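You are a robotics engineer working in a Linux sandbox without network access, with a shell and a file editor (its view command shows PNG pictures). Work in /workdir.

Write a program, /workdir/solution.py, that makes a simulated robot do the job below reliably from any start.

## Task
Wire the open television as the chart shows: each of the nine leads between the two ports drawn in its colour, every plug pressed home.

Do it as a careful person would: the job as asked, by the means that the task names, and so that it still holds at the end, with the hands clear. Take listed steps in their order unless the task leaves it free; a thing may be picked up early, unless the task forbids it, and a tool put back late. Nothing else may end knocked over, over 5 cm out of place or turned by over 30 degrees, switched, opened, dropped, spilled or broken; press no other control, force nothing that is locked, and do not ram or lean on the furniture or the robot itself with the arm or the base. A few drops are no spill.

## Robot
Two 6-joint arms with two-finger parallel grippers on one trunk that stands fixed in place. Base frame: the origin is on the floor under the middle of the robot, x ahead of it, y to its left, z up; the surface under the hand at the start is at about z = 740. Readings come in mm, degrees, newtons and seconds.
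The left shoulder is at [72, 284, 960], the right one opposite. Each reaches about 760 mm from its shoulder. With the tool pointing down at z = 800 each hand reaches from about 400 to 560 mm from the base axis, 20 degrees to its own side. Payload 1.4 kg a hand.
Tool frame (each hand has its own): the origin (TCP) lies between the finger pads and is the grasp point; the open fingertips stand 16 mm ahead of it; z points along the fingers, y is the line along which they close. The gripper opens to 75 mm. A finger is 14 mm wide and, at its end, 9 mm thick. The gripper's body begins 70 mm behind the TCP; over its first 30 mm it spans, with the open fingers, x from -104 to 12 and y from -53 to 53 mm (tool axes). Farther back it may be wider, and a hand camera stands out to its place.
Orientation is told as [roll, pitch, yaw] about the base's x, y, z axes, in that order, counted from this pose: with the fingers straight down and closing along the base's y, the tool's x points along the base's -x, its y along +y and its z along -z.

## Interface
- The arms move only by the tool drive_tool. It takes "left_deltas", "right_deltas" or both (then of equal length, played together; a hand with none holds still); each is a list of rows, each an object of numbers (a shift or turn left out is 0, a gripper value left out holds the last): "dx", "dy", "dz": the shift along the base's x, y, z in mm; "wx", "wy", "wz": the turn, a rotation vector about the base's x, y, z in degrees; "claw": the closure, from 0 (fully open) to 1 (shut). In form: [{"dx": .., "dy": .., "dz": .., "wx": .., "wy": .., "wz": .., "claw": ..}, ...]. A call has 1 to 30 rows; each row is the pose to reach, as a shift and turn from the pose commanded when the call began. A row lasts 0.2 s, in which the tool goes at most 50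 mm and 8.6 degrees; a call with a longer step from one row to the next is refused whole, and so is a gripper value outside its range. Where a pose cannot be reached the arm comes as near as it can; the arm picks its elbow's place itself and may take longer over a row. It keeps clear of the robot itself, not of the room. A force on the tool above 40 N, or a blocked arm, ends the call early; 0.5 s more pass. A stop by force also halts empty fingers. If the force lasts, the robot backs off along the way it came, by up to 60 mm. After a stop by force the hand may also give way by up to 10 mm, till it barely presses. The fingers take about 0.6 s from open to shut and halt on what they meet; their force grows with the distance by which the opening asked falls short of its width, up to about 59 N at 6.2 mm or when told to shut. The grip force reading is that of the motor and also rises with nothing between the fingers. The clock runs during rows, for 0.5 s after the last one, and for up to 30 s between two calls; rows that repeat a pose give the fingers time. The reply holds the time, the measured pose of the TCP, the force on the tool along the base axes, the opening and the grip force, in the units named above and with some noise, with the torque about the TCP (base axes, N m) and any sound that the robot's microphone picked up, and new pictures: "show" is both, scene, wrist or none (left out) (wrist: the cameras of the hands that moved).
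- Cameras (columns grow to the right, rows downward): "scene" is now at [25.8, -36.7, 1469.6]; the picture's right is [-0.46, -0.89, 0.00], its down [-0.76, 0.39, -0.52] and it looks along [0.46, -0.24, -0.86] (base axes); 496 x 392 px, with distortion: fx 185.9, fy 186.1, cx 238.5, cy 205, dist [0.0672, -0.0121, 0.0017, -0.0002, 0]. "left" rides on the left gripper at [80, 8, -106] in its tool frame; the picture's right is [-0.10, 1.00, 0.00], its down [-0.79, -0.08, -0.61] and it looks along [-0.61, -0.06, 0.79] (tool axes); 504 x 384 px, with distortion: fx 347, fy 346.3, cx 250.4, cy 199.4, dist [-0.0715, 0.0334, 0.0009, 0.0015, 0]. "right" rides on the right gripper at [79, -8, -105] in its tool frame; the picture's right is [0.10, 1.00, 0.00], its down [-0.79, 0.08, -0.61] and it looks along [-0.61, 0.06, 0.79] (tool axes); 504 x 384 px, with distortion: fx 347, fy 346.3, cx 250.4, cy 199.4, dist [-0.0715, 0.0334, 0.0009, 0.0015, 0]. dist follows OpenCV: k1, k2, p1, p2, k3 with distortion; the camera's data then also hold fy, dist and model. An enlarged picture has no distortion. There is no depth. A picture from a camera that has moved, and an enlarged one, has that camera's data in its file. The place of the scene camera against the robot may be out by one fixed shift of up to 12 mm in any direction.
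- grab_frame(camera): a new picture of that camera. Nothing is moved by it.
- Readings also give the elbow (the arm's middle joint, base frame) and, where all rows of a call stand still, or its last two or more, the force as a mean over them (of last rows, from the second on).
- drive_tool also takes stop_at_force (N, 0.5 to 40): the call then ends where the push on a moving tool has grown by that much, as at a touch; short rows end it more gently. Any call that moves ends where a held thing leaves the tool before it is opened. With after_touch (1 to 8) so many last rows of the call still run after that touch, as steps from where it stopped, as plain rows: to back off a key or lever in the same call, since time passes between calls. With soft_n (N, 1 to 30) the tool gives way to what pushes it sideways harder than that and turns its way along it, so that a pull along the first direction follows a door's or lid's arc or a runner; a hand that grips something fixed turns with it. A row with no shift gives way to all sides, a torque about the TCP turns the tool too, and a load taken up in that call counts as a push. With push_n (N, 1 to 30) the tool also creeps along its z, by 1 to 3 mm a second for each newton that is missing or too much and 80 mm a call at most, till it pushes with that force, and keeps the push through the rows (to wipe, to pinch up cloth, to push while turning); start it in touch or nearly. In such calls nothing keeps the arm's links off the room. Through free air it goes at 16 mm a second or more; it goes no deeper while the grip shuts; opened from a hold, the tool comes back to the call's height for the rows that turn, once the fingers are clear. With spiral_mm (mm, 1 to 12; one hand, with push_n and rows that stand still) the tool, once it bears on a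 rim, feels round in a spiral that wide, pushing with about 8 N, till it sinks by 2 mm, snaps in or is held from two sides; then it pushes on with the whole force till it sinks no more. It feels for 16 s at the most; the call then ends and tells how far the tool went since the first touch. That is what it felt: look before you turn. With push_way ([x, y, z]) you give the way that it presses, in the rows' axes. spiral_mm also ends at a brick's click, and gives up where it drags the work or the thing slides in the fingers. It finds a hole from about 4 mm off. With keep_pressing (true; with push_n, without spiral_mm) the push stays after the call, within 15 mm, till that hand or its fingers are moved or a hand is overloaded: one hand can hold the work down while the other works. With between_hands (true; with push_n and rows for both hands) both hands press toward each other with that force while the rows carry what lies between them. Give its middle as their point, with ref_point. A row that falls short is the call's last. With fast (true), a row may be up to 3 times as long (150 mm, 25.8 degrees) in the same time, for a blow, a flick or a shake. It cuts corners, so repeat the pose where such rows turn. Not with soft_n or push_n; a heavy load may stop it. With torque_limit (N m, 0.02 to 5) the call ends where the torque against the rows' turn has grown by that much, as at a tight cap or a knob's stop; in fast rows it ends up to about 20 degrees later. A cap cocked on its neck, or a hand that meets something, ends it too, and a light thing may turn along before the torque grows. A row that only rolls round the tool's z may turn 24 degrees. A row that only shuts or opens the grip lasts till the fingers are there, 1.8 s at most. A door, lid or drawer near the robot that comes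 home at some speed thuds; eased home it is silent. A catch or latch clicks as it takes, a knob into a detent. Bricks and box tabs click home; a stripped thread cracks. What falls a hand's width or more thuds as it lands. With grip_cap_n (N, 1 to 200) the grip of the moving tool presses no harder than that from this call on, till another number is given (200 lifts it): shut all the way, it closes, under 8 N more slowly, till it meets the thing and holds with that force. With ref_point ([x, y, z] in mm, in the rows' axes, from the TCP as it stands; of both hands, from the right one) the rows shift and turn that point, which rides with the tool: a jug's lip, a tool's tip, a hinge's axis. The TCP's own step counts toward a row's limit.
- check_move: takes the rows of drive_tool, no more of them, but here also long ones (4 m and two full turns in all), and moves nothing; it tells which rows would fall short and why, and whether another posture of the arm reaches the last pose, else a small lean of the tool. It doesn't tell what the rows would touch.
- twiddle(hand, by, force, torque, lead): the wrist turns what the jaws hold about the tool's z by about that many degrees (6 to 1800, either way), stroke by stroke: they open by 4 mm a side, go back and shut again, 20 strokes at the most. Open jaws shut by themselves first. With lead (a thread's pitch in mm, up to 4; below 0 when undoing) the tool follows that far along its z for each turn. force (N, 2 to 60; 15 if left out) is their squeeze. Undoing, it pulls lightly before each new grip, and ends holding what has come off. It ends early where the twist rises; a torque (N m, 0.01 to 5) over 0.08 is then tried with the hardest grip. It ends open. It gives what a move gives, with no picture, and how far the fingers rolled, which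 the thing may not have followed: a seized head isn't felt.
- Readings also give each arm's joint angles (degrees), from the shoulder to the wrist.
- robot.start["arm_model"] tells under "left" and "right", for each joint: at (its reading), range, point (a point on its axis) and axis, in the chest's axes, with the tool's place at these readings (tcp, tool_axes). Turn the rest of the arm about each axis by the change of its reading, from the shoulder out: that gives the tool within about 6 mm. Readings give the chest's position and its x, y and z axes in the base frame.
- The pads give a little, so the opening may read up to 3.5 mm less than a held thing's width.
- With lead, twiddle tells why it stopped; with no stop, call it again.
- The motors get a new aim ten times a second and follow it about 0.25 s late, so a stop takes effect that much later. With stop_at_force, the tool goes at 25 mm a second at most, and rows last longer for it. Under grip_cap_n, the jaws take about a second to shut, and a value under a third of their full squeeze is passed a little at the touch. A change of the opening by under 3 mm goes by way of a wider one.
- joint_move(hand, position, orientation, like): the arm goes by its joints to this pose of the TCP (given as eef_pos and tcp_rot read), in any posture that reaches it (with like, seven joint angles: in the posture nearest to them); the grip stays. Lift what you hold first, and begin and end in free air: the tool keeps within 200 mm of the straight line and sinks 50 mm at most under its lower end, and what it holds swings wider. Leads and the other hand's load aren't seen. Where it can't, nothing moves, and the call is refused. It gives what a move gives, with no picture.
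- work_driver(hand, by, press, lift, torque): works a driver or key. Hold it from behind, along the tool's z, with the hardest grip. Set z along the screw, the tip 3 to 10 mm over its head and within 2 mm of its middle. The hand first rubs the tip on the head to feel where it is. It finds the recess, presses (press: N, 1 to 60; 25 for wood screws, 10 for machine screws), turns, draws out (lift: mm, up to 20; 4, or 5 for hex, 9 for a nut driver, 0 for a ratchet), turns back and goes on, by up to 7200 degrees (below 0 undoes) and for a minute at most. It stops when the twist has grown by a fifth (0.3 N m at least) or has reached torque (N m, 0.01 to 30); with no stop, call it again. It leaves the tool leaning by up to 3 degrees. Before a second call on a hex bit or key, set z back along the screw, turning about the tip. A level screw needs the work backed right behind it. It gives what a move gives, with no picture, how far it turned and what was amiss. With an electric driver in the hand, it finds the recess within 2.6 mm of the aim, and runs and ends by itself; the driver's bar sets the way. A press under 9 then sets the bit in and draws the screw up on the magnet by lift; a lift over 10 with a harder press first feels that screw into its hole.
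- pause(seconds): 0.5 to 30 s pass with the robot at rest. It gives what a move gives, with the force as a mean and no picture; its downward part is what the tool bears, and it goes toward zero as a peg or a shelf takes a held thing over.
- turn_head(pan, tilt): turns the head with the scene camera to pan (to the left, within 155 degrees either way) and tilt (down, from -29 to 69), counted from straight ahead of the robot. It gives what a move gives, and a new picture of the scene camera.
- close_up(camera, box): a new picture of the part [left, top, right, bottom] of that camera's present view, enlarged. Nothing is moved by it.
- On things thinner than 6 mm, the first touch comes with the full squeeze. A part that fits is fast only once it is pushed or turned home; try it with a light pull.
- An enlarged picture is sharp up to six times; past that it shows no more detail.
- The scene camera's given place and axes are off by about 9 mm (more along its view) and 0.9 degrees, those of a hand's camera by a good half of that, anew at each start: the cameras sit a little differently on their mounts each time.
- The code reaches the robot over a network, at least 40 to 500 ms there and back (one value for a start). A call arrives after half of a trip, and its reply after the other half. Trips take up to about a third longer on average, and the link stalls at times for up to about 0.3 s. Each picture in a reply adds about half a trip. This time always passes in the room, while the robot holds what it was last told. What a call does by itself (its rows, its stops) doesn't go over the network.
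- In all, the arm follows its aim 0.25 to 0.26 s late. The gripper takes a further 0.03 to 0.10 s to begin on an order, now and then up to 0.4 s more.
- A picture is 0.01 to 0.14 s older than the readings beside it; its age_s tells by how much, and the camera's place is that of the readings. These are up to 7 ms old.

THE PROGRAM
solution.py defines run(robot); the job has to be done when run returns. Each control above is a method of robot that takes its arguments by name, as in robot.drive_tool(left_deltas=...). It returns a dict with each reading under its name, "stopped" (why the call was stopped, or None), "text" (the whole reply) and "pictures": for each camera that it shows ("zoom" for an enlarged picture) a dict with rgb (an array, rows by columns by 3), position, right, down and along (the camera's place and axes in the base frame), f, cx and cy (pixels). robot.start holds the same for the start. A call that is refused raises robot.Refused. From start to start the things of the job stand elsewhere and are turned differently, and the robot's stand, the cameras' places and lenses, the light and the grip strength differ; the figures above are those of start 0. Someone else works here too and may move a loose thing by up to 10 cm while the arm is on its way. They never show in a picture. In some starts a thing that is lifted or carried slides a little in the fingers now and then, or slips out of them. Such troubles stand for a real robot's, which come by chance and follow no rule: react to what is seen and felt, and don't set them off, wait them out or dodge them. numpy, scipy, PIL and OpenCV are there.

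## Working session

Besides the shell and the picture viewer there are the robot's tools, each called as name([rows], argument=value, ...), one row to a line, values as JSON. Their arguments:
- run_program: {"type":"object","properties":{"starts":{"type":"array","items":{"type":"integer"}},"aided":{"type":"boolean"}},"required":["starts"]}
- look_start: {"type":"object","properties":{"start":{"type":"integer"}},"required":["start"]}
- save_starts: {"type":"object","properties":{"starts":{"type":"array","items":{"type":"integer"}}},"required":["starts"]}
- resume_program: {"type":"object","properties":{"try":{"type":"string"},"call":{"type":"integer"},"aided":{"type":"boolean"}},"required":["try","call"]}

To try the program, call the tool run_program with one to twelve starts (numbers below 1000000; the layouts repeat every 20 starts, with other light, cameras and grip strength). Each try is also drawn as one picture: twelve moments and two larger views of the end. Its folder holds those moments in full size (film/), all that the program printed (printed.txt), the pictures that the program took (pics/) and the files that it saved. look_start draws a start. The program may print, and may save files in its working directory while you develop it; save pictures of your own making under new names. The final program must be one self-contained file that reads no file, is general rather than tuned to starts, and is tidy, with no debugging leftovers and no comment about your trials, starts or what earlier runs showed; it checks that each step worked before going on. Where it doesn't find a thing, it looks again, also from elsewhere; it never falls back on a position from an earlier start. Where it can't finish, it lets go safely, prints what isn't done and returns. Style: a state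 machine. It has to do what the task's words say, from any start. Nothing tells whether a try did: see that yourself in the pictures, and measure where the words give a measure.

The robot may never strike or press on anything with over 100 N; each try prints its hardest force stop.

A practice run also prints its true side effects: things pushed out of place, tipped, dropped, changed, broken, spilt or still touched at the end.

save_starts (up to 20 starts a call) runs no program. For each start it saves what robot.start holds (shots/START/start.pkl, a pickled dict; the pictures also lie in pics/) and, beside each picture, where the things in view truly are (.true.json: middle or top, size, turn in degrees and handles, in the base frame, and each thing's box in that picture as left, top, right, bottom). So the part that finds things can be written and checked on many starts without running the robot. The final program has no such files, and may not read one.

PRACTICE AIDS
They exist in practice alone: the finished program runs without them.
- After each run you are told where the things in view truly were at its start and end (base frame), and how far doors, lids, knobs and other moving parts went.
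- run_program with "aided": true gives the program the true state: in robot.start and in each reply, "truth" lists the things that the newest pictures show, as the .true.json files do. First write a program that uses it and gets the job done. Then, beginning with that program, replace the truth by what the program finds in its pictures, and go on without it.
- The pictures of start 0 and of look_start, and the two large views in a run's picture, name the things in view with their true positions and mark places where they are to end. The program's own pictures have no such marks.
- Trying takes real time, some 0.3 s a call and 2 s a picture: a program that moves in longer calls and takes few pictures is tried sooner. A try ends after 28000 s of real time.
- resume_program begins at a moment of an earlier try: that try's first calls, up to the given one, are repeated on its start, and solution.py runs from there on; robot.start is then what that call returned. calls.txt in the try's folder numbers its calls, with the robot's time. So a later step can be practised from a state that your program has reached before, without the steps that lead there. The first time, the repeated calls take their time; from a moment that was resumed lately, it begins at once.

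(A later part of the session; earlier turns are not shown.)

```bash
cd /workdir/dev; cat p3_*.py
```

```text
# ---------------------------------------------------------------- leads and their plugs
# A plug's frame: the origin at the tip of its tongue, z the way it goes in, y along its width.

TONGUE, PLUG_LENGTH, PLUG_THICKNESS, CABLE = 7.5, 24.2, 9.0, 202.0
BODY = np.array([0, 0, -16.0])  # the middle of a plug's body
COLOURS = {
    "yellow": (230, 200, 33), "blue": (52, 91, 197), "brown": (118, 68, 46),
    "green": (50, 155, 66), "white": (232, 230, 222), "pink": (229, 113, 159),
    "purple": (127, 61, 177), "red": (204, 49, 42), "orange": (233, 116, 33),
}
CELL = 1.5  # the size of a cell in the maps on which leads are sought


class Lead:
    """A lead and its two sockets, the nearer one first."""

    def __init__(self, colour, sockets):
        self.colour, self.width = colour, SOCKETS[sockets[0], 2]
        self.sockets = sorted(sockets, key=lambda socket: SOCKETS[socket, :2] @ [1, -0.01])
        self.seated, self.setbacks = [], 0


def chroma(log):
    return log - np.mean(log, axis=-1, keepdims=True)


def hue_of(colour):
    """The direction in log colour in which a lead stands out."""
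    return np.array(WHITE) if colour == "white" else unit(chroma(np.log(np.array(COLOURS[colour]) + 12.0)))


def unlikeness(log, colour):
    """How far log colours are from a lead's colour, in light, shade or glare."""
    least = np.inf
    for gain, glare in lattice(0.8 ** np.arange(-1, 6), [0, 25, 55]):
        shade = np.log(np.minimum(gain * (np.array(COLOURS[colour]) + glare), 255) + 12).astype(np.float32)
        least = np.minimum(least, norm(log - shade) + 0.08 * abs(np.log(gain / 0.8)) + glare * (1.5 - gain) / 500)
    return least


def likeness(log, colour):
    """How much each point of a log colour image looks like a lead of this colour, from 0 to 1."""
    if colour == "white":
        light = np.uint8(np.clip(40 * log.mean(-1), 0, 255))
        brighter = (light.astype(np.float32) - cv2.medianBlur(light, 41)) / 40
        return np.float32(np.clip(brighter / 0.16 - 0.3, 0, 1) * np.clip(2 - norm(chroma(log)) / 0.15, 0, 1))
    own = unlikeness(log, colour)
    rival = np.min([unlikeness(log, other) for other in COLOURS if other != colour], 0)
    return np.float32(np.clip(0.5 + (rival - own) / 0.25, 0, 1) * np.clip((0.75 - own) / 0.3, 0, 1))


def plug_pose(tip, yaw, tilt):
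    """A plug's pose. At a tilt of 0 it points down, at -90 along the heading yaw."""
    return pose(tip, rz(yaw) @ ry(tilt) @ DOWN)


def spot_plugs(like, grid, width, count):
    """The likeliest plugs on a map of likeness, whose cells lie at the grid's points: score and pose."""
    u, v = np.meshgrid(span(39, CELL), span(39, CELL), indexing="ij")

    def mean_over(part):
        return cv2.filter2D(like, -1, np.float32(part / part.sum()), borderType=cv2.BORDER_CONSTANT)

    yaws, scores = np.arange(0, 360, 10), []
    for yaw in yaws:
        along, across, _ = np.tensordot(rz(-yaw), [u, v, 0 * u], 1)
        body = mean_over((abs(along) < 8) & (abs(across) < width / 2))
        cable = mean_over((along < -13) & (along > -36) & (abs(across) < 2))
        beside = (along < 10) & (along > -36) & (abs(abs(across) - np.where(along > -12, width / 2 + 7, 8)) < 2.5)
        around = mean_over(beside | (abs(along - 22) < 3) & (abs(across) < width / 2 + 3))
        scores.append(np.minimum(body, 0.45 + cable) + 0.3 * np.minimum(cable, body) - 1.5 * around)
    best, turned, found = np.max(scores, 0), np.argmax(scores, 0), []
    for _ in range(count):
        at = np.unravel_index(best.argmax(), best.shape)
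        found.append((best[at], plug_pose(grid[at], yaws[turned[at]], -90) @ pose(-BODY)))
        best[norm(grid - grid[at]) < 25] = -1
    return found


def cheapest_ways(cost, ends):
    """The cells on the cheapest way over a map from each of these cells to each earlier one."""
    index = np.arange(cost.size).reshape(cost.shape)
    links = [(index[1:], index[:-1], 1), (index[:, 1:], index[:, :-1], 1),
             (index[1:, 1:], index[:-1, :-1], 1.41), (index[1:, :-1], index[:-1, 1:], 1.41)]
    a, b, length = np.hstack([[one.ravel(), other.ravel(), np.full(one.size, step)] for one, other, step in links])
    a, b = a.astype(int), b.astype(int)
    graph = coo_matrix((length * (cost.flat[a] + cost.flat[b]), (a, b)), (cost.size, cost.size)).tocsr()
    before = dijkstra(graph, False, ends, return_predecessors=True)[1]
    for i in range(len(ends)):
        for j in range(i):
            way = [ends[j]]
            while way[-1] != ends[i]:
                way.append(before[i, way[-1]])
            yield i, j, np.array(way)


def find_lead(pic, lead, low, high):
    """Seeks a lead that lies on the bench or the set, between two corners. Gives a score and its two plugs' poses."""
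    xs, ys = np.arange(low[0], high[0], CELL), np.arange(low[1], high[1], CELL)
    points = lattice(xs, ys, [TRAY_Z + PLUG_THICKNESS / 2])
    grid = points.reshape(len(xs), len(ys), 3)
    uv = pic.project(grid)
    like = likeness(sample(pic.log, uv), lead.colour) * pic.shows(uv)
    scores, plugs = zip(*spot_plugs(like, grid, lead.width, 8))
    ends = [norm(points - apply(plug, [0, 0, -PLUG_LENGTH])).argmin() for plug in plugs]
    best = -np.inf, None
    for i, j, way in cheapest_ways(1.25 - like, ends):
        length = norm(np.diff(points[np.r_[way[::8], way[-1]]], axis=0)).sum()
        slack = length - norm(points[way[0]] - points[way[-1]])
        score = (scores[i] + scores[j]) / 2 + like.flat[way].mean() - abs(length - CABLE) / 60 - min(slack / 100, 0.5)
        if score > best[0]:
            best = score, [come_to_rest(pic, plug) for plug in (plugs[i], plugs[j])]
    return best


def come_to_rest(pic, plug):
    """The pose of a lying plug, moved along the camera's ray onto the set if that is where the ray comes down."""
    tip = pic.on_plane(pic.project(plug[:3, 3]), np.eye(4), BOARD_Z + PLUG_THICKNESS / 2)[0]
    return pose(tip, plug[:3, :3]) if top_of(FLOORS, tip) > TRAY_Z else plug


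def seated_plug(socket):
    return plug_pose(mouth(socket) - TONGUE * UP, 0, 0)


def stands_in(pic, lead, socket):
    """How much the place of a seated plug's upper half has the lead's colour, from 0 to 1."""
    middle = mouth(socket) + 13 * UP
    grid = (middle + lattice(span(40, 1), span(40, 1), [0])).reshape(81, 81, 3)
    like = likeness(sample(pic.log, pic.project(grid)), lead.colour)
    return float(cv2.blur(like, (int(lead.width) - 2, 9))[38:43, 38:43].max())


def slab(x, y, z, bevel=0.0):
    """The corners of a level rectangle about the z axis, with its corners cut off."""
    return np.vstack([lattice([-x, x], [bevel - y, y - bevel], [z]), lattice([bevel - x, x - bevel], [-y, y], [z])])


@lru_cache
def plug_parts(width):
    """The corners of a plug's body, collar and tongue."""
    x, y = PLUG_THICKNESS / 2, width / 2
    body = np.vstack([slab(x - 0.8, y - 0.8, -7.5), slab(x, y, -8.3, 0.8), slab(x, y, -23.4, 0.8), slab(x - 0.8, y - 0.8, -24.2)])
    collar = np.vstack([slab(x + 0.35, y + 0.35, -21.2, 0.3), slab(x + 0.35, y + 0.35, -23.0, 0.3)])
    tongue = np.vstack([slab(2.32, y - 1.28, -7.5), slab(2.32, y - 1.28, -1.35), slab(1.47, y - 2.13, 0)])
    return body, collar, tongue


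def within(ring, uv):
    """Which pixels lie inside a convex ring of pixels."""
    side, to = np.roll(ring, -1, 0) - ring, uv[:, None] - ring
    cross = side[:, 0] * to[..., 1] - side[:, 1] * to[..., 0]
    return (cross > 0).all(1) | (cross < 0).all(1)


def plug_edges(pic, T, lead, gap=1.0):
    """The outline of a plug and the edge of its rear face, as the picture's camera sees them at the pose T."""
    eye = apply(inv(T), pic.eye)
    rings = [part[cv2.convexHull(np.float32(pic.project(apply(T, part))), returnPoints=False)[:, 0]] for part in plug_parts(lead.width)]
    outlines = [pic.project(apply(T, ring)) for ring in rings]
    from_behind = eye[2] < -TONGUE
    covers = ([1] if from_behind else [1, 2], [0], [0] if from_behind else [])
    hue, rows = hue_of(lead.colour), []
    for k, ring in enumerate(rings):
        sides = np.roll(ring, -1, 0) - ring
        outs = unit(np.cross(sides, ring - eye))
        outs *= np.sign((outs * (ring - ring.mean(0))).sum(1))[:, None]
        counts = (norm(sides) / gap - 0.2).astype(int)
        on = np.repeat(np.arange(len(ring)), counts)
        along = (np.arange(len(on)) - (np.cumsum(counts) - counts)[on] + 0.5) / counts[on]
        points = ring[on] + along[:, None] * sides[on]
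        inside = np.array([within(outline, pic.project(apply(T, points))) for outline in outlines])
        steps = np.outer(np.ones(len(on)) if k < 2 else -1.0 * inside[0], hue)
        if lead.colour == "white":
            steps[inside[2] | (k == 2)] = 0
        at_cable = (points[:, 2] < -20) & (abs(points[:, 1]) < 2.5)
        rows += list(np.hstack([points, unit(sides)[on], outs[on], steps])[~inside[covers[k]].any(0) & ~at_cable])
    if eye[2] < -PLUG_LENGTH - 20 and abs(eye[0]) > 20:
        for y in np.arange(1.2 - lead.width / 2, lead.width / 2 - 1, gap):
            rows.append([np.sign(eye[0]) * 4.1, y, -23.8, 0, 1, 0, 0, 0, -1, 0, 0, 0])
    return np.array(rows)


def coloured(pic, T, lead):
    """How much of a plug's body at the pose T has the lead's hue in the picture."""
    uv = pic.project(apply(T, lattice([0], span(lead.width / 2 - 1.5, 1), np.arange(-22, -9))))
    tint = chroma(sample(pic.log, uv[pic.shows(uv)]))
    fits = norm(tint) < 0.2 if lead.colour == "white" else tint @ hue_of(lead.colour) > np.maximum(0.75 * norm(tint), 0.1)
    return fits.sum() / max(len(fits), 1)


def turned(plug, about, rolls=(0,), tilts=(0,), twists=(0,)):
    """The plug's pose, turned about one of its points and its x, y and z axes in each of these ways."""
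    return [plug @ nudge(np.r_[0, 0, 0, spin], about) for spin in lattice(rolls, tilts, twists)]


def fit_plug(pics, lead, guesses, shifts, spread, steps=(0, 0, 0)):
    """Tries each pose at each shift in pictures from one place, and refines the best. Gives the pose and its fit (0 to 1).

    steps: by how much the best are also tried turned to both sides about each axis.
    """
    scale = pics[0].f[0] / norm(guesses[0][:3, 3] - pics[0].eye)

    def best_of(poses, shifts, gap, count):
        ranked = []
        for T in poses:
            edges = plug_edges(pics[0], T, lead, gap)
            score = np.mean([score_shifts(pic, T, edges, shifts, max(0.5 * gap * scale, 1.2), 0.2, 0.3) for pic in pics], 0)
            T = pose(shifts[score.argmax()]) @ T
            ranked.append((score.max() * min(coloured(pics[0], T, lead) + 0.3, 1), T))
        return sorted(ranked, key=lambda item: -item[0])[:count]

    fits, near = [], lattice(span(1.5, 0.5), span(1.5, 0.5), [0]) @ pics[0].T[:3, :3].T
    for _, start in best_of(guesses, shifts, 1.5, 4):
        if any(steps):
            start = best_of(turned(start, BODY, *[sorted({-step, 0, step}) for step in steps]), near, 1.0, 1)[0][1]
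        T = start
        for reach in (1.2, 0.7, 0.35):
            edges = plug_edges(pics[0], T, lead)
            T, share = fit_edges(pics, edges, T, spread, [max(round(reach * scale), 2)] * 2, BODY, start, 0.04)
        fits.append((best_of([T], np.zeros((1, 3)), 0.5, 1)[0][0], T, share * min(coloured(pics[0], T, lead) / 0.6, 1)))
    return max(fits, key=lambda fit: fit[0])[1:]
```

```bash
cd /workdir/dev; cat p4_*.py; cat p5_*.py
```

```text
# ---------------------------------------------------------------- the hand and the arm's reach

DOWN = np.diag([-1.0, 1.0, -1.0])  # the tool's axes with the fingers straight down
SIDES = {"left": 1, "right": -1}
OPENING = 75.0
FINGERTIP = 16.0
FINGER = np.array([  # the corners of a finger as it shows, in the tool frame, y counted from its inner face
    (6.75, 0, 13.2), (6.75, 2.25, 13.2), (7.2, 6.7, -13.7), (7.9, 21.4, -50.6), (-7.3, 0, 13.2), (-44.3, 0, -38.1),
    (-7.3, 2.25, 13.2), (6.4, 23, -60), (6.4, 0, -60), (-60, 0, -60), (-60, 10, -60), (7.2, 0, -13.7),
])
PALM = lattice([-104, 14], [-62, 62], [-100, -60])
HAND_BALLS = np.array([(0, 0, 8, 8), (81, 8, -117, 24), (-3, 48, -42, 20), (-3, -48, -42, 20), (-71, 0, -54, 62)], float)
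PLATE_MIDDLE, PLATE_HALF = np.array([50, 0, 830]), np.array([110, 432, 20])
JOINT_LOW = np.array([-148, -88, 13.8, -88, 2, -118.0])
JOINT_HIGH = np.array([173, 118, 175, 88, 178, 118.0])


def finger(side, opening):
    return (FINGER + [0, opening / 2, 0]) * [1, side, 1]


def finger_edges(opening):
    edges = Edges()
    for side in (-1, 1):
        tip, outer, knee, shoulder, back, rear = finger(side, opening)[:6]
        edges.line(outer, knee, (0, side, 0), BLACK, 3, 1.5)
        edges.line(knee, knee + 0.75 * (shoulder - knee), (0, side, 0), BLACK, 4, 3)
        edges.line(tip, outer, (1, 0, 1), BLACK, 0.55)
        edges.line(back, back + 0.6 * (rear - back), (0, -side, 0), BLACK, 5, 2)
    return edges.done()


def find_mount(pic, tool, opening):
    """The hand camera's pose in the tool frame, from where the open fingers show in its picture."""
    edges = finger_edges(opening)
    shifts = lattice(span(16, 1), span(10, 1), span(17, 1))
    best = shifts[score_shifts(pic, tool, edges, shifts @ tool[:3, :3].T, 1.5).argmax()]
    T, share = fit_edges([pic], edges, tool @ pose(best), leeway((4, 4, 4), (0.4, 0.4, 0.4)), (3, 2, 2), edges[:, :3].mean(0))
    return inv(T) @ pic.T, share


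def joints_for(hand, T):
    """The six joint angles that give the tool this pose in the base frame, or None."""
    s, R = SIDES[hand], T[:3, :3]
    wrist = T[:3, 3] - 166.3 * R[:, 2] - 44 * R[:, 0] - [60, 300 * s, 960]
    yaw = heading(wrist)
    z = rz(-yaw) @ R[:, 2]
    pitch, lean = np.degrees(np.arctan2(-z[0], -z[2])), np.degrees(np.arcsin(np.clip(z[1], -1, 1)))
    roll = heading((rx(-lean) @ ry(-pitch) @ rz(-yaw) @ R @ DOWN)[:, 0])
    joint = rz(-yaw) @ wrist + ry(pitch) @ [0, 0, 74] - [20, 0, 0]
    upper, fore = 264, np.hypot(245, 60)
    cosine = (joint @ joint - upper ** 2 - fore ** 2) / (2 * upper * fore)
    if abs(cosine) > 1:
        return None
    bend = np.arccos(cosine)
    shoulder = np.degrees(np.arctan2(joint[0], joint[2]) - np.arctan2(fore * np.sin(bend), upper + fore * cosine))
    elbow = np.degrees(bend + np.arctan2(60, 245))
    return np.array([-s * yaw, shoulder, elbow, pitch - shoulder - elbow + 180, 90 + s * lean, s * roll])


def joint_margin(hand, T):
    """How many degrees the joint nearest to its end has left at this pose."""
    q = joints_for(hand, T)
    return -90.0 if q is None else float(np.minimum(q - JOINT_LOW, JOINT_HIGH - q).min())


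def pose_at(hand, q):
    """The tool's pose in the base frame at these joint angles."""
    s = SIDES[hand]
    yaw, pitch = rz(-s * q[0]), ry(q[1] + q[2] + q[3] - 180)
    R = yaw @ pitch @ rx(s * (q[4] - 90)) @ rz(s * q[5]) @ DOWN
    wrist = [20, 0, 0] + ry(q[1]) @ ([0, 0, 264] + ry(q[2]) @ [-60, 0, 245]) - pitch @ [0, 0, 74]
    return pose(yaw @ wrist + [60, 300 * s, 960] + 166.3 * R[:, 2] + 44 * R[:, 0], R)


def clearance(hand, T):
    """How far the hand keeps from the robot's own base plate and from the foot of its arm."""
    centres = apply(T, HAND_BALLS[:, :3] * [1, SIDES[hand], 1])
    plate = norm(np.maximum(abs(centres - PLATE_MIDDLE) - PLATE_HALF, 0))
    foot = np.hypot(np.maximum(norm(abs(centres[:, :2] - [60, 0]) - [0, 300]) - 58, 0), np.maximum(centres[:, 2] - 1000, 0))
    return float((np.minimum(plate, foot) - HAND_BALLS[:, 3]).min())


def limbs(hand, T):
    """Balls (place and radius) that cover the hand and the arm at this pose in the base frame, all but the fingertips."""
    s, q = SIDES[hand], joints_for(hand, T)
    balls = [np.c_[apply(T, HAND_BALLS[1:, :3] * [1, s, 1]), HAND_BALLS[1:, 3]]]
    if q is not None:
        frame = pose([60, 300 * s, 960], rz(-s * q[0]))
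        elbow = [20, 0, 0] + ry(q[1]) @ [0, 0, 264]
        joint = elbow + ry(q[1] + q[2]) @ [-60, 0, 245]
        chain = [*apply(frame, [[20, 0, 0], elbow, joint]), apply(T, [-44, 0, -166]), apply(T, [-44, 0, -100])]
        balls += [np.c_[np.linspace(a, b, int(norm(b - a) / 45) + 2), np.full(int(norm(b - a) / 45) + 2, 48)] for a, b in zip(chain, chain[1:])]
    return np.vstack(balls)


def apart(left, right):
    """How far the two arms keep from each other at these poses in the base frame."""
    a, b = limbs("left", left), limbs("right", right)
    return float((norm(a[:, None, :3] - b[:, :3]) - a[:, None, 3] - b[:, 3]).min())


# ---------------------------------------------------------------- moving and looking

DEAD_BAND = np.array([0.25, -0.45, 0.45, -0.35, 0.32, 0.32])  # how far friction holds each joint off its aim
STIFFNESS = np.array([1.4, 1.4, 1.4, 0.175, 0.175, 0.175])  # of the joints, in N m a degree
FELL_SHORT = re.compile(r"(\w+) hand out of reach.*?row (\d+).*?short by ([\d.]+) mm and ([\d.]+) deg")
SHAKE = np.array([2.6, -2.3, 2.0, -1.7, 1.4, -1.1, 0.8, -0.5, 0.2, 0])


class Setback(Exception):
    """A step that didn't work."""


def box_round(pic, points, most=6.0):
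    """The part of a picture, in its proportions, that holds these points."""
    uv = pic.project(points)
    low, high = uv.min(0), uv.max(0)
    half = pic.size / 2 * np.clip(((high - low) / pic.size).max(), 1 / most, 1)
    centre = np.clip((low + high) / 2, half, pic.size - half)
    return np.r_[centre - half, centre + half]


class Rig:
    """The robot, its latest readings, and the pose of its base in the set's frame."""

    def __init__(self, robot):
        self.robot, self.reply, self.base = robot, robot.start, np.eye(4)
        self.camera = Picture(self.reply["pictures"]["scene"])
        self.left, self.right = Arm(self, "left"), Arm(self, "right")
        self.sounds = Counter()

    def call(self, control, **arguments):
        try:
            reply = getattr(self.robot, control)(**arguments)
        except self.robot.Refused as refusal:
            raise Setback(f"{control} was refused ({refusal})") from refusal
        if "clock" in reply:
            self.reply = reply
        for sounds in re.findall(r"heard:(.*)", reply["text"]):
            self.sounds.update(re.findall(r"\w+", sounds))
        return reply

    def picture(self, camera, box=None):
        """A new picture, enlarged if a box is given, with its camera as the robot reads it."""
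        if box is None:
            return Picture(self.call("grab_frame", camera=camera)["pictures"][camera])
        return Picture(self.call("close_up", camera=camera, box=[int(round(v)) for v in box])["pictures"]["zoom"])

    def turn_head(self, pan, tilt):
        self.camera = Picture(self.call("turn_head", pan=pan, tilt=tilt)["pictures"]["scene"])

    def look(self, points=None):
        """A picture of the head's camera in the set's frame, enlarged round the points if any are given."""
        pic = self.picture("scene", None if points is None else box_round(self.camera, apply(inv(self.base), points)))
        pic.T = self.base @ pic.T
        return pic

    def tracks(self, goals, pace):
        """For each arm the rows that lead through its poses, in step with the other's and so many mm long at most."""
        tracks = {arm: [arm.aim] for arm in goals}
        for poses in zip(*goals.values()):
            legs = [arm.between(tracks[arm][-1], arm.as_read(T)) for arm, T in zip(goals, poses)]
            steps = [inv(leg(k)) @ leg(k + 0.1) for leg in legs for k in np.arange(10) / 10]
            count = int(10 * max(max(norm(T[:3, 3]) / pace, norm(turn_of(T[:3, :3])) / 7.5) for T in steps)) + 1
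            for arm, leg in zip(goals, legs):
                tracks[arm] += [leg(k / count) for k in range(1, count + 1)]
        return {arm: track[1:] for arm, track in tracks.items()}

    def follow(self, tracks, opening=None):
        """Commands one row for each pose, given as the arm reads it."""
        for first in range(0, max(map(len, tracks.values())), 30):
            batches = {arm: track[first:first + 30] for arm, track in tracks.items()}
            reply = self.call("drive_tool", **{f"{arm.name}_deltas": arm.rows(batch, opening) for arm, batch in batches.items()})
            short = FELL_SHORT.search(reply["text"])
            for arm, batch in batches.items():
                arm.aim = batch[int(short[2]) - 1] if short else batch[-1]
                if reply["stopped"] or short and short[1] == arm.name and (float(short[3]) > 5 or float(short[4]) > 3):
                    arm.aim = arm.read()
                log("  drive", arm, len(batch), None, reply)
            if reply["stopped"]:
                raise Setback(f"a move was stopped ({reply['stopped']})")
            if short and any(norm((arm.aim - track[-1])[:3, 3]) > 25 for arm, track in tracks.items()):
                raise Setback("a pose was out of reach")
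            if short:
                return

    def move(self, goals, pace=40.0):
        self.follow(self.tracks(goals, pace))


class Arm:
    """One arm. Its poses are in the set's frame: the readings, corrected by what its camera saw last."""

    def __init__(self, rig, name):
        self.rig, self.name = rig, name
        self.shift, self.tilt = np.zeros(3), np.eye(3)
        self.aim = self.read()
        self.held = None  # the pose of the plug between the fingers, in the tool frame
        self.camera = Picture(rig.reply["pictures"][name])
        self.told_mount = inv(self.read()) @ self.camera.T
        self.mount, self.mount_share = find_mount(self.camera, self.read(), self.get("grip_width"))

    def get(self, reading):
        return np.array(self.rig.reply[f"{self.name}_{reading}"], float)

    def read(self):
        return pose(self.get("eef_pos"), Rotation.from_euler("xyz", self.get("tcp_rot"), degrees=True).as_matrix() @ DOWN)

    def corrected(self, read):
        return self.rig.base @ pose(read[:3, 3] + self.shift, self.tilt @ read[:3, :3])

    def as_read(self, T):
        T = inv(self.rig.base) @ T
        return pose(T[:3, 3] - self.shift, self.tilt.T @ T[:3, :3])

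    def tool(self):
        return self.corrected(self.read())

    def plug(self):
        return self.tool() @ self.held

    def holds(self):
        return self.held is not None and self.get("grip_width") > 2.5

    def look(self, points=None):
        """A picture of the hand's camera, enlarged round the points if any are given, with the hand masked."""
        self.camera.T = self.tool() @ self.mount
        pic = self.rig.picture(self.name, None if points is None else box_round(self.camera, points))
        tool = self.corrected(pic.T @ inv(self.told_mount))
        pic.T = tool @ self.mount
        for side in (-1, 1):
            pic.hide(apply(tool, finger(side, self.get("grip_width"))), int(pic.f[0] / 170))
        pic.hide(apply(tool, PALM))
        return pic

    def correct(self, motion):
        """Takes it that the tool's true pose is this motion of the one believed so far."""
        true, read = inv(self.rig.base) @ motion @ self.tool(), self.read()
        self.shift, self.tilt = true[:3, 3] - read[:3, 3], true[:3, :3] @ read[:3, :3].T

    def sight_set(self, near=False):
        """Corrects the readings by a picture of the set; `near` if they were so corrected close by. Tells whether it fitted."""
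        pic = self.look()
        if self.held is not None:
            pic.hide(apply(self.plug(), plug_parts(18)[0]), 2)
        for reach in (0, 20, 70, 130) if near else (20, 70, 130):
            T, share = locate_set(pic, np.eye(4), reach, leeway((20, 20, 15), (4, 4, 5)))
            log("sight", self.name, reach, show(inv(self.tool()) @ inv(T) @ self.tool()), round(share, 2))
            if share > 0.55:
                self.correct(inv(T))
                return True
        return False

    def room(self, T):
        """How well the arm reaches a pose: below zero it is too near a joint's end or the robot's own body."""
        T = self.as_read(T)
        return min(joint_margin(self.name, T) - 4, (clearance(self.name, T) - 10) / 2)

    def eased(self, T):
        """The pose, leant away from the arm's foot or toward it as little as it takes to be within reach."""
        out = unit((T[:3, 3] - apply(self.rig.base, [60, 300 * SIDES[self.name], 0])) * [1, 1, 0])
        leant = [pose(T[:3, 3], turn(a * np.cross(out, UP)) @ T[:3, :3]) for a in sorted(range(-30, 61, 5), key=abs)]
        return max(leant, key=lambda T: min(self.room(T), 3))

    def pressing(self, T, point, force):
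        """The aim with which a point of the tool, resting at the pose T, presses straight down with a force."""
        q = joints_for(self.name, self.as_read(T))
        if q is None:
            return lifted(T, -2 * force)
        drops = [apply(self.corrected(pose_at(self.name, q + d)), point)[2] - apply(T, point)[2] for d in 0.01 * np.eye(6)]
        return self.corrected(pose_at(self.name, q - np.degrees(drops) * force / 10 / STIFFNESS))

    def rows(self, track, opening):
        steps = [np.r_[T[:3, 3] - self.aim[:3, 3], turn_of(T[:3, :3] @ self.aim[:3, :3].T)] for T in track]
        rows = [dict(zip(("dx", "dy", "dz", "wx", "wy", "wz"), map(float, step))) for step in steps]
        if opening is not None:
            rows[0]["claw"] = 1 - float(opening) / OPENING
        return rows

    def follow(self, track, opening=None):
        self.rig.follow({self: track}, opening)

    def between(self, start, goal):
        """The way from one pose as read to another with all joints turning evenly, as a function of 0 to 1."""
        a, b = joints_for(self.name, start), joints_for(self.name, goal)
        if a is None or b is None:
            return lambda k: blend(start, goal, k)
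        b = np.clip(b, JOINT_LOW + 1, JOINT_HIGH - 1)
        return lambda k: pose_at(self.name, (1 - k) * a + k * b)

    def track(self, goals, pace):
        return self.rig.tracks({self: goals}, pace)[self]

    def move(self, *goals, pace=40.0, opening=None):
        self.follow(self.track(goals, pace), opening)

    def shaken(self, read, strength):
        q = joints_for(self.name, read)
        return read if q is None else pose_at(self.name, q + strength * DEAD_BAND)

    def shake_to(self, goal, pace=20.0, opening=None):
        """Goes to a pose and works the joints' friction off by a dying shake."""
        track = self.track([goal], pace)
        self.follow(track + [self.shaken(track[-1], s) for s in SHAKE], opening)

    def settle(self, goal, tolerance=1.0, tries=3, pace=20.0, opening=None):
        """Goes to a pose in free air, and learns by how much the arm hangs off its aim there."""
        for _ in range(tries):
            self.shake_to(goal, pace, opening)
            miss = self.read()[:3, 3] - self.aim[:3, 3]
            self.aim = pose(miss * (1 if norm(miss) > 2.5 else 0.5)) @ self.aim
            spin = turn_of(self.read()[:3, :3] @ self.aim[:3, :3].T)
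            self.aim[:3, :3] = turn(spin * (1 if norm(spin) > 1 else 0.5)) @ self.aim[:3, :3]
            if norm(miss) < tolerance:
                break

    def wiggle(self, poses):
        """Goes slowly through the poses, shaking the joints so that their friction doesn't lead the tool astray."""
        track = [self.as_read(T) for T in poses]
        self.follow([self.shaken(T, (-1) ** k) for k, T in enumerate(track)] + track[-1:])

    def grip(self, opening):
        self.follow([self.aim], opening)
        return float(self.get("grip_width"))
```

```bash
cd /workdir/dev; cat p6_*.py
```

```text
# ---------------------------------------------------------------- handling plugs
# The right hand holds a plug by its tongue, across the fingers; the left holds it by its body, along them.

PAD = np.array([0.0, 0.0, 12.5])  # where between the fingers a plug is held
GRIP_POINT = np.array([0.0, 0.0, -18.0])  # where on a plug the left hand holds it
BY_TONGUE = pose([0, 0, 11], ry(-90))
REAR = np.array([0.0, 0.0, -PLUG_LENGTH])
TIP_CORNERS = lattice([-7.3, 7.3], [0], [FINGERTIP])
SPOT = np.array([70.0, -72.0, CHASSIS[4]])  # a free place on the chassis, where a plug is stood on its tip
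LIFT = [(205, 60), (175, 120), (120, 185), (70, 235), (60, 275)]  # distance and height of the cable's held end
ARCH = [(53, 197, 15), (75, 182, 15), (112, 150, 15), (138, 105, 20)]  # the same, and the cable's rise there
AIMS = [(0, 0), (0, 0), (1.3, 0), (-1.3, 0), (0, 0.9), (0, -0.9), (0, 0)]  # how far beside a slot's middle each try aims
PRESS = 14.0


def held_at(angle, grip=PAD):
    """A plug's pose in the left hand. At an angle of 0 it points along the fingers; above 0, toward the camera's side."""
    return pose(grip, ry(angle)) @ pose(-GRIP_POINT)


def angle_of(held):
    return np.degrees(np.arctan2(held[0, 2], held[2, 2]))


def upright(held, socket, height):
    """The tool's pose that holds the plug straight down with its tip so high over a socket."""
    return pose(mouth(socket) + height * UP, DOWN) @ inv(held)


def round_plug(plug, reach):
    return apply(plug, lattice([0], [-reach - 13, reach + 13], [-PLUG_LENGTH - reach, reach]))


def ray_to(pic, plug):
    """The direction in which the picture's camera sees a plug, in the plug's axes."""
    return unit(BODY - apply(inv(plug), pic.eye))


def land(arm, goal, point, tolerance):
    """Lowers the tool to a pose, anew if the joints' friction has led a point of it aside by more than the tolerance."""
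    for again in (True, True, False):
        arm.shake_to(goal, 4)
        miss = (apply(arm.tool(), point) - apply(goal, point)) * [1, 1, 0]
        log("   land", apply(arm.tool(), point) - apply(goal, point))
        if not again or (abs(miss[:2]) < tolerance).all():
            return
        arm.aim = pose(0.4 * miss @ arm.rig.base[:3, :3]) @ arm.aim
        arm.move(lifted(goal, 4))


def tongue_grasp(arm, plug):
    """The tool's pose for taking a lying plug by its tongue, with the fingertips on the floor."""
    def leant(lean):
        T = plug_pose(apply(plug, [0, 0, 0.3]), heading(plug[:3, 2]), lean) @ pose(-PAD)
        return lifted(T, plug[2, 3] - PLUG_THICKNESS / 2 - apply(T, TIP_CORNERS)[:, 2].min())

    return max(map(leant, range(0, -30, -5)), key=lambda T: min(arm.room(T), arm.room(lifted(T, 50)), 2))


def pick_up(arm, lead, plug):
    """Takes a lying plug by its tongue. Gives the pose in which it lay."""
    grasp = tongue_grasp(arm, plug)
    arm.move(arm.eased(lifted(grasp, 130)), lifted(grasp, 55), opening=60)
    for reach, levels, swing, height in ((30, (-8, 0, 8), 18, 18), (6, (0,), 6, 9), (3, (0,), 6, None)):
        pic = arm.look(round_plug(plug, reach))
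        shifts = lattice(span(reach, 1.5), span(reach, 1.5), levels)
        plug, share = fit_plug([pic], lead, turned(plug, BODY, rolls=span(swing, 6)), shifts, leeway((10, 10, 10), (3, 3, 3)))
        dbg_keep(arm, pic, "lying", lead, plug, share)
        if share < 0.4:
            raise Setback("its plug isn't where it was seen")
        plug = plug_pose(plug[:3, 3], heading(plug[:3, 2]), -90)
        grasp = tongue_grasp(arm, plug)
        if height:
            arm.settle(lifted(grasp, height), 1.2, 2, opening=lead.width + 5)
    land(arm, lifted(grasp, -2), PAD, 1.0)
    if abs(arm.grip(0) - (lead.width - 4.2)) > 1.5:
        raise Setback("the fingers missed its tongue")
    held = inv(arm.tool()) @ plug
    log("picked", held[:3, 3], angle_of(held))
    arm.held = pose([held[0, 3], 0, 12.0], ry(angle_of(held)))
    return plug


def trailing(arm, other, yaw, distance, height, rise=0):
    """The tool's pose that holds its plug this far and high from a point, with the cable rising toward that point."""
    return plug_pose(other + rz(yaw) @ [distance, 0, height], yaw, rise - 90) @ pose(-REAR) @ inv(arm.held)


def way_up(arm, plug, other):
    """The tool's poses that lift a lead by a plug without dragging it, till its plug at the other point hangs free."""
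    length = apply(plug, REAR) - other
    way = [trailing(arm, other, heading(length), min(distance, norm(length)), height) for distance, height in LIFT]
    return [arm.eased(T) for T in (lifted(arm.tool(), 20), *way)]


def over_spot(arm, distance, height, rise):
    return max((trailing(arm, SPOT, yaw, distance, height, rise) for yaw in range(-90, -40, 5)), key=lambda T: min(arm.room(T), 2))


def stand_plug(arm, lead):
    """Lowers the hanging plug onto the spot and bends the cable aside in an arch, so that it stands on its tip."""
    arm.move(arm.eased(over_spot(arm, 53, 260, 15)), pace=25)
    arm.sight_set()
    measure_held(arm, lead, [view_held(arm)], 2, span(40, 8), 1.0)
    arm.settle(over_spot(arm, 53, 225, 15), 2, 2)
    arm.move(*[over_spot(arm, *step) for step in ARCH], pace=10)


def close_in(arm, lead, plug, hold, floor=None):
    """Comes at a plug, looking at it on the way, till it is at the pose `hold` between the open fingers.

    Its tip may stand on a floor. Gives its pose in the tool frame.
    """
    for distance, reach, wide in ((50, 24, 20), (22, 5, 8), (8, 3, 0), (0, 3, 0)):
        goal = backed(plug @ inv(hold), distance)
        if arm.room(goal) < -5:
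            raise Setback("its plug is out of reach")
        arm.settle(goal, 1.5 if distance else 1.0, 2, 20 if distance else 5, opening=lead.width + 24)
        pic = arm.look(round_plug(plug, reach))
        shifts = lattice(span(reach, reach / 13), span(reach, reach / 13), [0])
        if floor is None:
            shifts = shifts @ pic.T[:3, :3].T
        guesses = turned(plug, np.zeros(3), span(wide / 2, 10), span(wide, 9), span(wide, 20))
        found, share = fit_plug([pic], lead, guesses, shifts, leeway((6, 6, 6), (4, 6, 6), ray_to(pic, plug), 1.0))
        if floor is not None:
            ray = found[:3, 3] - pic.eye
            found = pose(ray * (floor + 0.3 - found[2, 3]) / ray[2]) @ found
        dbg_keep(arm, pic, "close", lead, found, share, plug)
        if share < 0.5:
            raise Setback("its plug isn't where it should be")
        plug = found
    return inv(arm.tool()) @ plug


def take_body(arm, lead, plug, angle, floor=None):
    held = close_in(arm, lead, plug, held_at(angle), floor)
    if abs(arm.grip(0) - (lead.width - 1.4)) > 1.2:
        raise Setback("the fingers missed its plug")
    arm.held = held_at(angle_of(held), apply(held, GRIP_POINT) * [1, 0, 1])


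def take_tongue(arm, lead, plug):
    held = close_in(arm, lead, plug, BY_TONGUE)
    if abs(arm.grip(0) - (lead.width - 3.5)) > 2.5:
        raise Setback("the fingers missed its tongue")
    arm.held = pose(held[:3, 3] * [1, 0, 1], ry(angle_of(held)))


def view_held(arm):
    """An enlarged picture of the held plug, in the tool frame."""
    pic = arm.look(round_plug(arm.plug(), 8))
    pic.T = arm.mount
    return pic


def measure_held(arm, lead, pics, slide, angles, depth, play=3.0):
    """Fits the held plug to pictures in the tool frame; it may have slid and turned by so much. Gives how well it fits."""
    ray = ray_to(pics[0], arm.held)
    across = arm.held[:3, :3] @ unit(np.cross(ray, [0, 1, 0]))
    shifts = np.array([a * across + [0, b, 0] for a in span(slide, 0.25) for b in span(1.5, 0.5)])
    spread = leeway((2, 1, 2), (0.7, play, 0.7), ray, depth)
    held, share = fit_plug(pics, lead, turned(arm.held, apply(inv(arm.held), PAD), tilts=angles), shifts, spread)
    dbg_keep(arm, pics[-1], "held", lead, held, share, arm.held)
    if share > 0.35:
        arm.held = held
    return share


def check_hold(arm, lead, pics):
    """Measures the held plug anew: near where it was, and farther off if it doesn't fit there."""
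    if measure_held(arm, lead, pics, 3, span(4, 4), 0.7) < 0.55:
        measure_held(arm, lead, pics, 7, span(28, 4), 1.0)


def sight_mouth(arm, lead, socket):
    """Corrects the readings and the held plug's pose by an enlarged picture of the plug over its slot."""
    pic = arm.look(np.vstack([mouth(socket) + lattice([-7, 7], [-13, 13], [0]), round_plug(arm.plug(), 3)]))
    in_hand = copy.deepcopy(pic)
    in_hand.T = arm.mount
    measure_held(arm, lead, [in_hand], 2.5, [0], 0.0, 0.3)
    for part in plug_parts(lead.width):
        pic.hide(apply(arm.plug(), part), 5)
    edges, ray = slot_edges(SOCKETS[[socket]], 0.5), unit(mouth(socket) - pic.eye)
    shifts = lattice(span(5, 0.25), span(5, 0.25), [0]) @ pic.T[:3, :3].T
    shifts -= np.outer(shifts @ ray, ray)
    start = pose(shifts[score_shifts(pic, np.eye(4), edges, shifts, 6, 1.0).argmax()])
    T, share = fit_edges([pic], edges, start, leeway((3, 3, 3), (0, 0, 0), ray), (8, 5, 4), mouth(socket), floor=0.1)
    dbg_keep(arm, pic, "slot", lead, T, share, arm.plug(), socket)
    if share > 0.45:
        arm.correct(inv(T))
    return share > 0.45


def room_at(arm, held, socket):
    """How well an arm that holds a plug like this can work at a socket."""
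    seated = upright(held, socket, -TONGUE)
    return min(map(arm.room, [upright(held, socket, 18), seated, arm.pressing(seated, held[:3, 3], PRESS)]))


def best_angle(arm, socket, liked):
    """The angle to hold a plug at for a socket, with some play to both sides."""
    def worth(angle):
        return min(3, *(room_at(arm, held_at(angle + play), socket) for play in (-5, 5))) - abs(angle - liked) / 15

    return max(range(0, 46, 3), key=worth)


def press(arm, forces, resting):
    """Presses the held plug straight down from the pose in which it rests."""
    arm.move(*[arm.pressing(lifted(resting, -min(force / 2, TONGUE)), arm.held[:3, 3], force) for force in forces])
    log("   press", forces[-1], arm.plug()[2, 3], arm.rig.sounds["snap"])


def plug_in(arm, lead, socket):
    """Brings the held plug from over a socket home into it, which a snap tells."""
    sounds, depth = arm.rig.sounds, 1.0
    for aside in AIMS:
        snaps = sounds["snap"]
        arm.settle(upright(arm.held, socket, 4), 0.8, 2)
        if not sight_mouth(arm, lead, socket):
            arm.settle(upright(arm.held, socket, 9), 2, 1)
            arm.sight_set(near=True)
            sight_mouth(arm, lead, socket)
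            arm.settle(upright(arm.held, socket, 4), 0.8, 2)
        land(arm, pose([*aside, 0]) @ upright(arm.held, socket, -depth), arm.held[:3, 3], (0.9, 0.6))
        resting = arm.corrected(arm.aim)
        press(arm, [1, 2, 3, 3], resting)
        touched = arm.plug()[2, 3]
        press(arm, [5, 7, 9, 11, PRESS, PRESS, PRESS], resting)
        if sounds["snap"] == snaps and arm.plug()[2, 3] < touched - 2:
            press(arm, [17, 20, 22, 22, 22], resting)
        if sounds["snap"] > snaps:
            return
        press(arm, [8, 3, 2], resting)
        ray = unit(arm.plug()[:3, 3] - (arm.tool() @ arm.mount)[:3, 3])
        arm.held = inv(arm.tool()) @ pose(np.clip(-touched / ray[2], -5, 5) * ray) @ arm.plug()
        log("   MISS touched", touched, "now", arm.plug()[:3, 3] - mouth(socket))
        dbg_look(arm, "miss", lead, socket)
        arm.move(upright(arm.held, socket, 9), pace=10)
        check_hold(arm, lead, [view_held(arm)])
        if room_at(arm, arm.held, socket) < -3:
            break
        depth = 0.6
    raise Setback("its plug didn't go in")


def withdraw(arm, lead, rise=60):
    """Opens the fingers a little and draws them back."""
    arm.grip(lead.width + 16)
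    arm.held, clear = None, backed(arm.tool(), 25)
    arm.move(clear, pace=20)
    dbg_seated(arm, lead)
    arm.move(arm.eased(lifted(clear, rise)), pace=20)


def let_go(arm, lead):
    """Takes the load off a seated plug and lets go of it."""
    arm.wiggle([blend(arm.corrected(arm.aim), lifted(arm.tool(), -1), k) for k in (0.4, 0.7, 1, 1, 1)])
    withdraw(arm, lead)


def meeting(left, right, anchor, holds, busy=None):
    """The pose at which the hands pass a plug, within a cable's reach of a point.

    holds: the plug's pose in the left and in the right hand. busy: a pose of the left hand to keep clear of.
    """
    liked, weights = np.array([-60, -25, 0, 0, 100, 80]), np.array([0.025, 0.05, 0.1, 0.06, 0.03, 0.03])
    choices = lattice(range(-90, 0, 15), range(-55, -10, 10), range(-30, 31, 15), range(-45, 46, 15), [100, 125, 150], [80, 110])
    costs, best = abs(choices - liked) @ weights, (-np.inf, None)
    for cost, (yaw, tilt, roll, twist, distance, height) in sorted(zip(costs, choices), key=lambda item: item[0]):
        if 7 - cost < best[0]:
            break
        plug = pose(anchor + rz(yaw) @ [distance, 0, height], rz(yaw) @ rx(roll) @ ry(tilt) @ rz(twist) @ DOWN)
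        tools = [plug @ inv(hold) for hold in holds]
        room = min(7, right.room(tools[1]))
        if room - cost > best[0]:
            room = min(room, left.room(tools[0]), left.room(backed(tools[0], 50)), right.room(backed(tools[1], 50)) + 3,
                       7 if busy is None else apart(left.as_read(busy), right.as_read(tools[1])) / 3)
            if room - cost > best[0]:
                best = room - cost, plug
                _dbg = (yaw, tilt, roll, twist, distance, height), room
    log("meeting", np.array(_dbg[0]), *_dbg[1:])
    return best[1]
```

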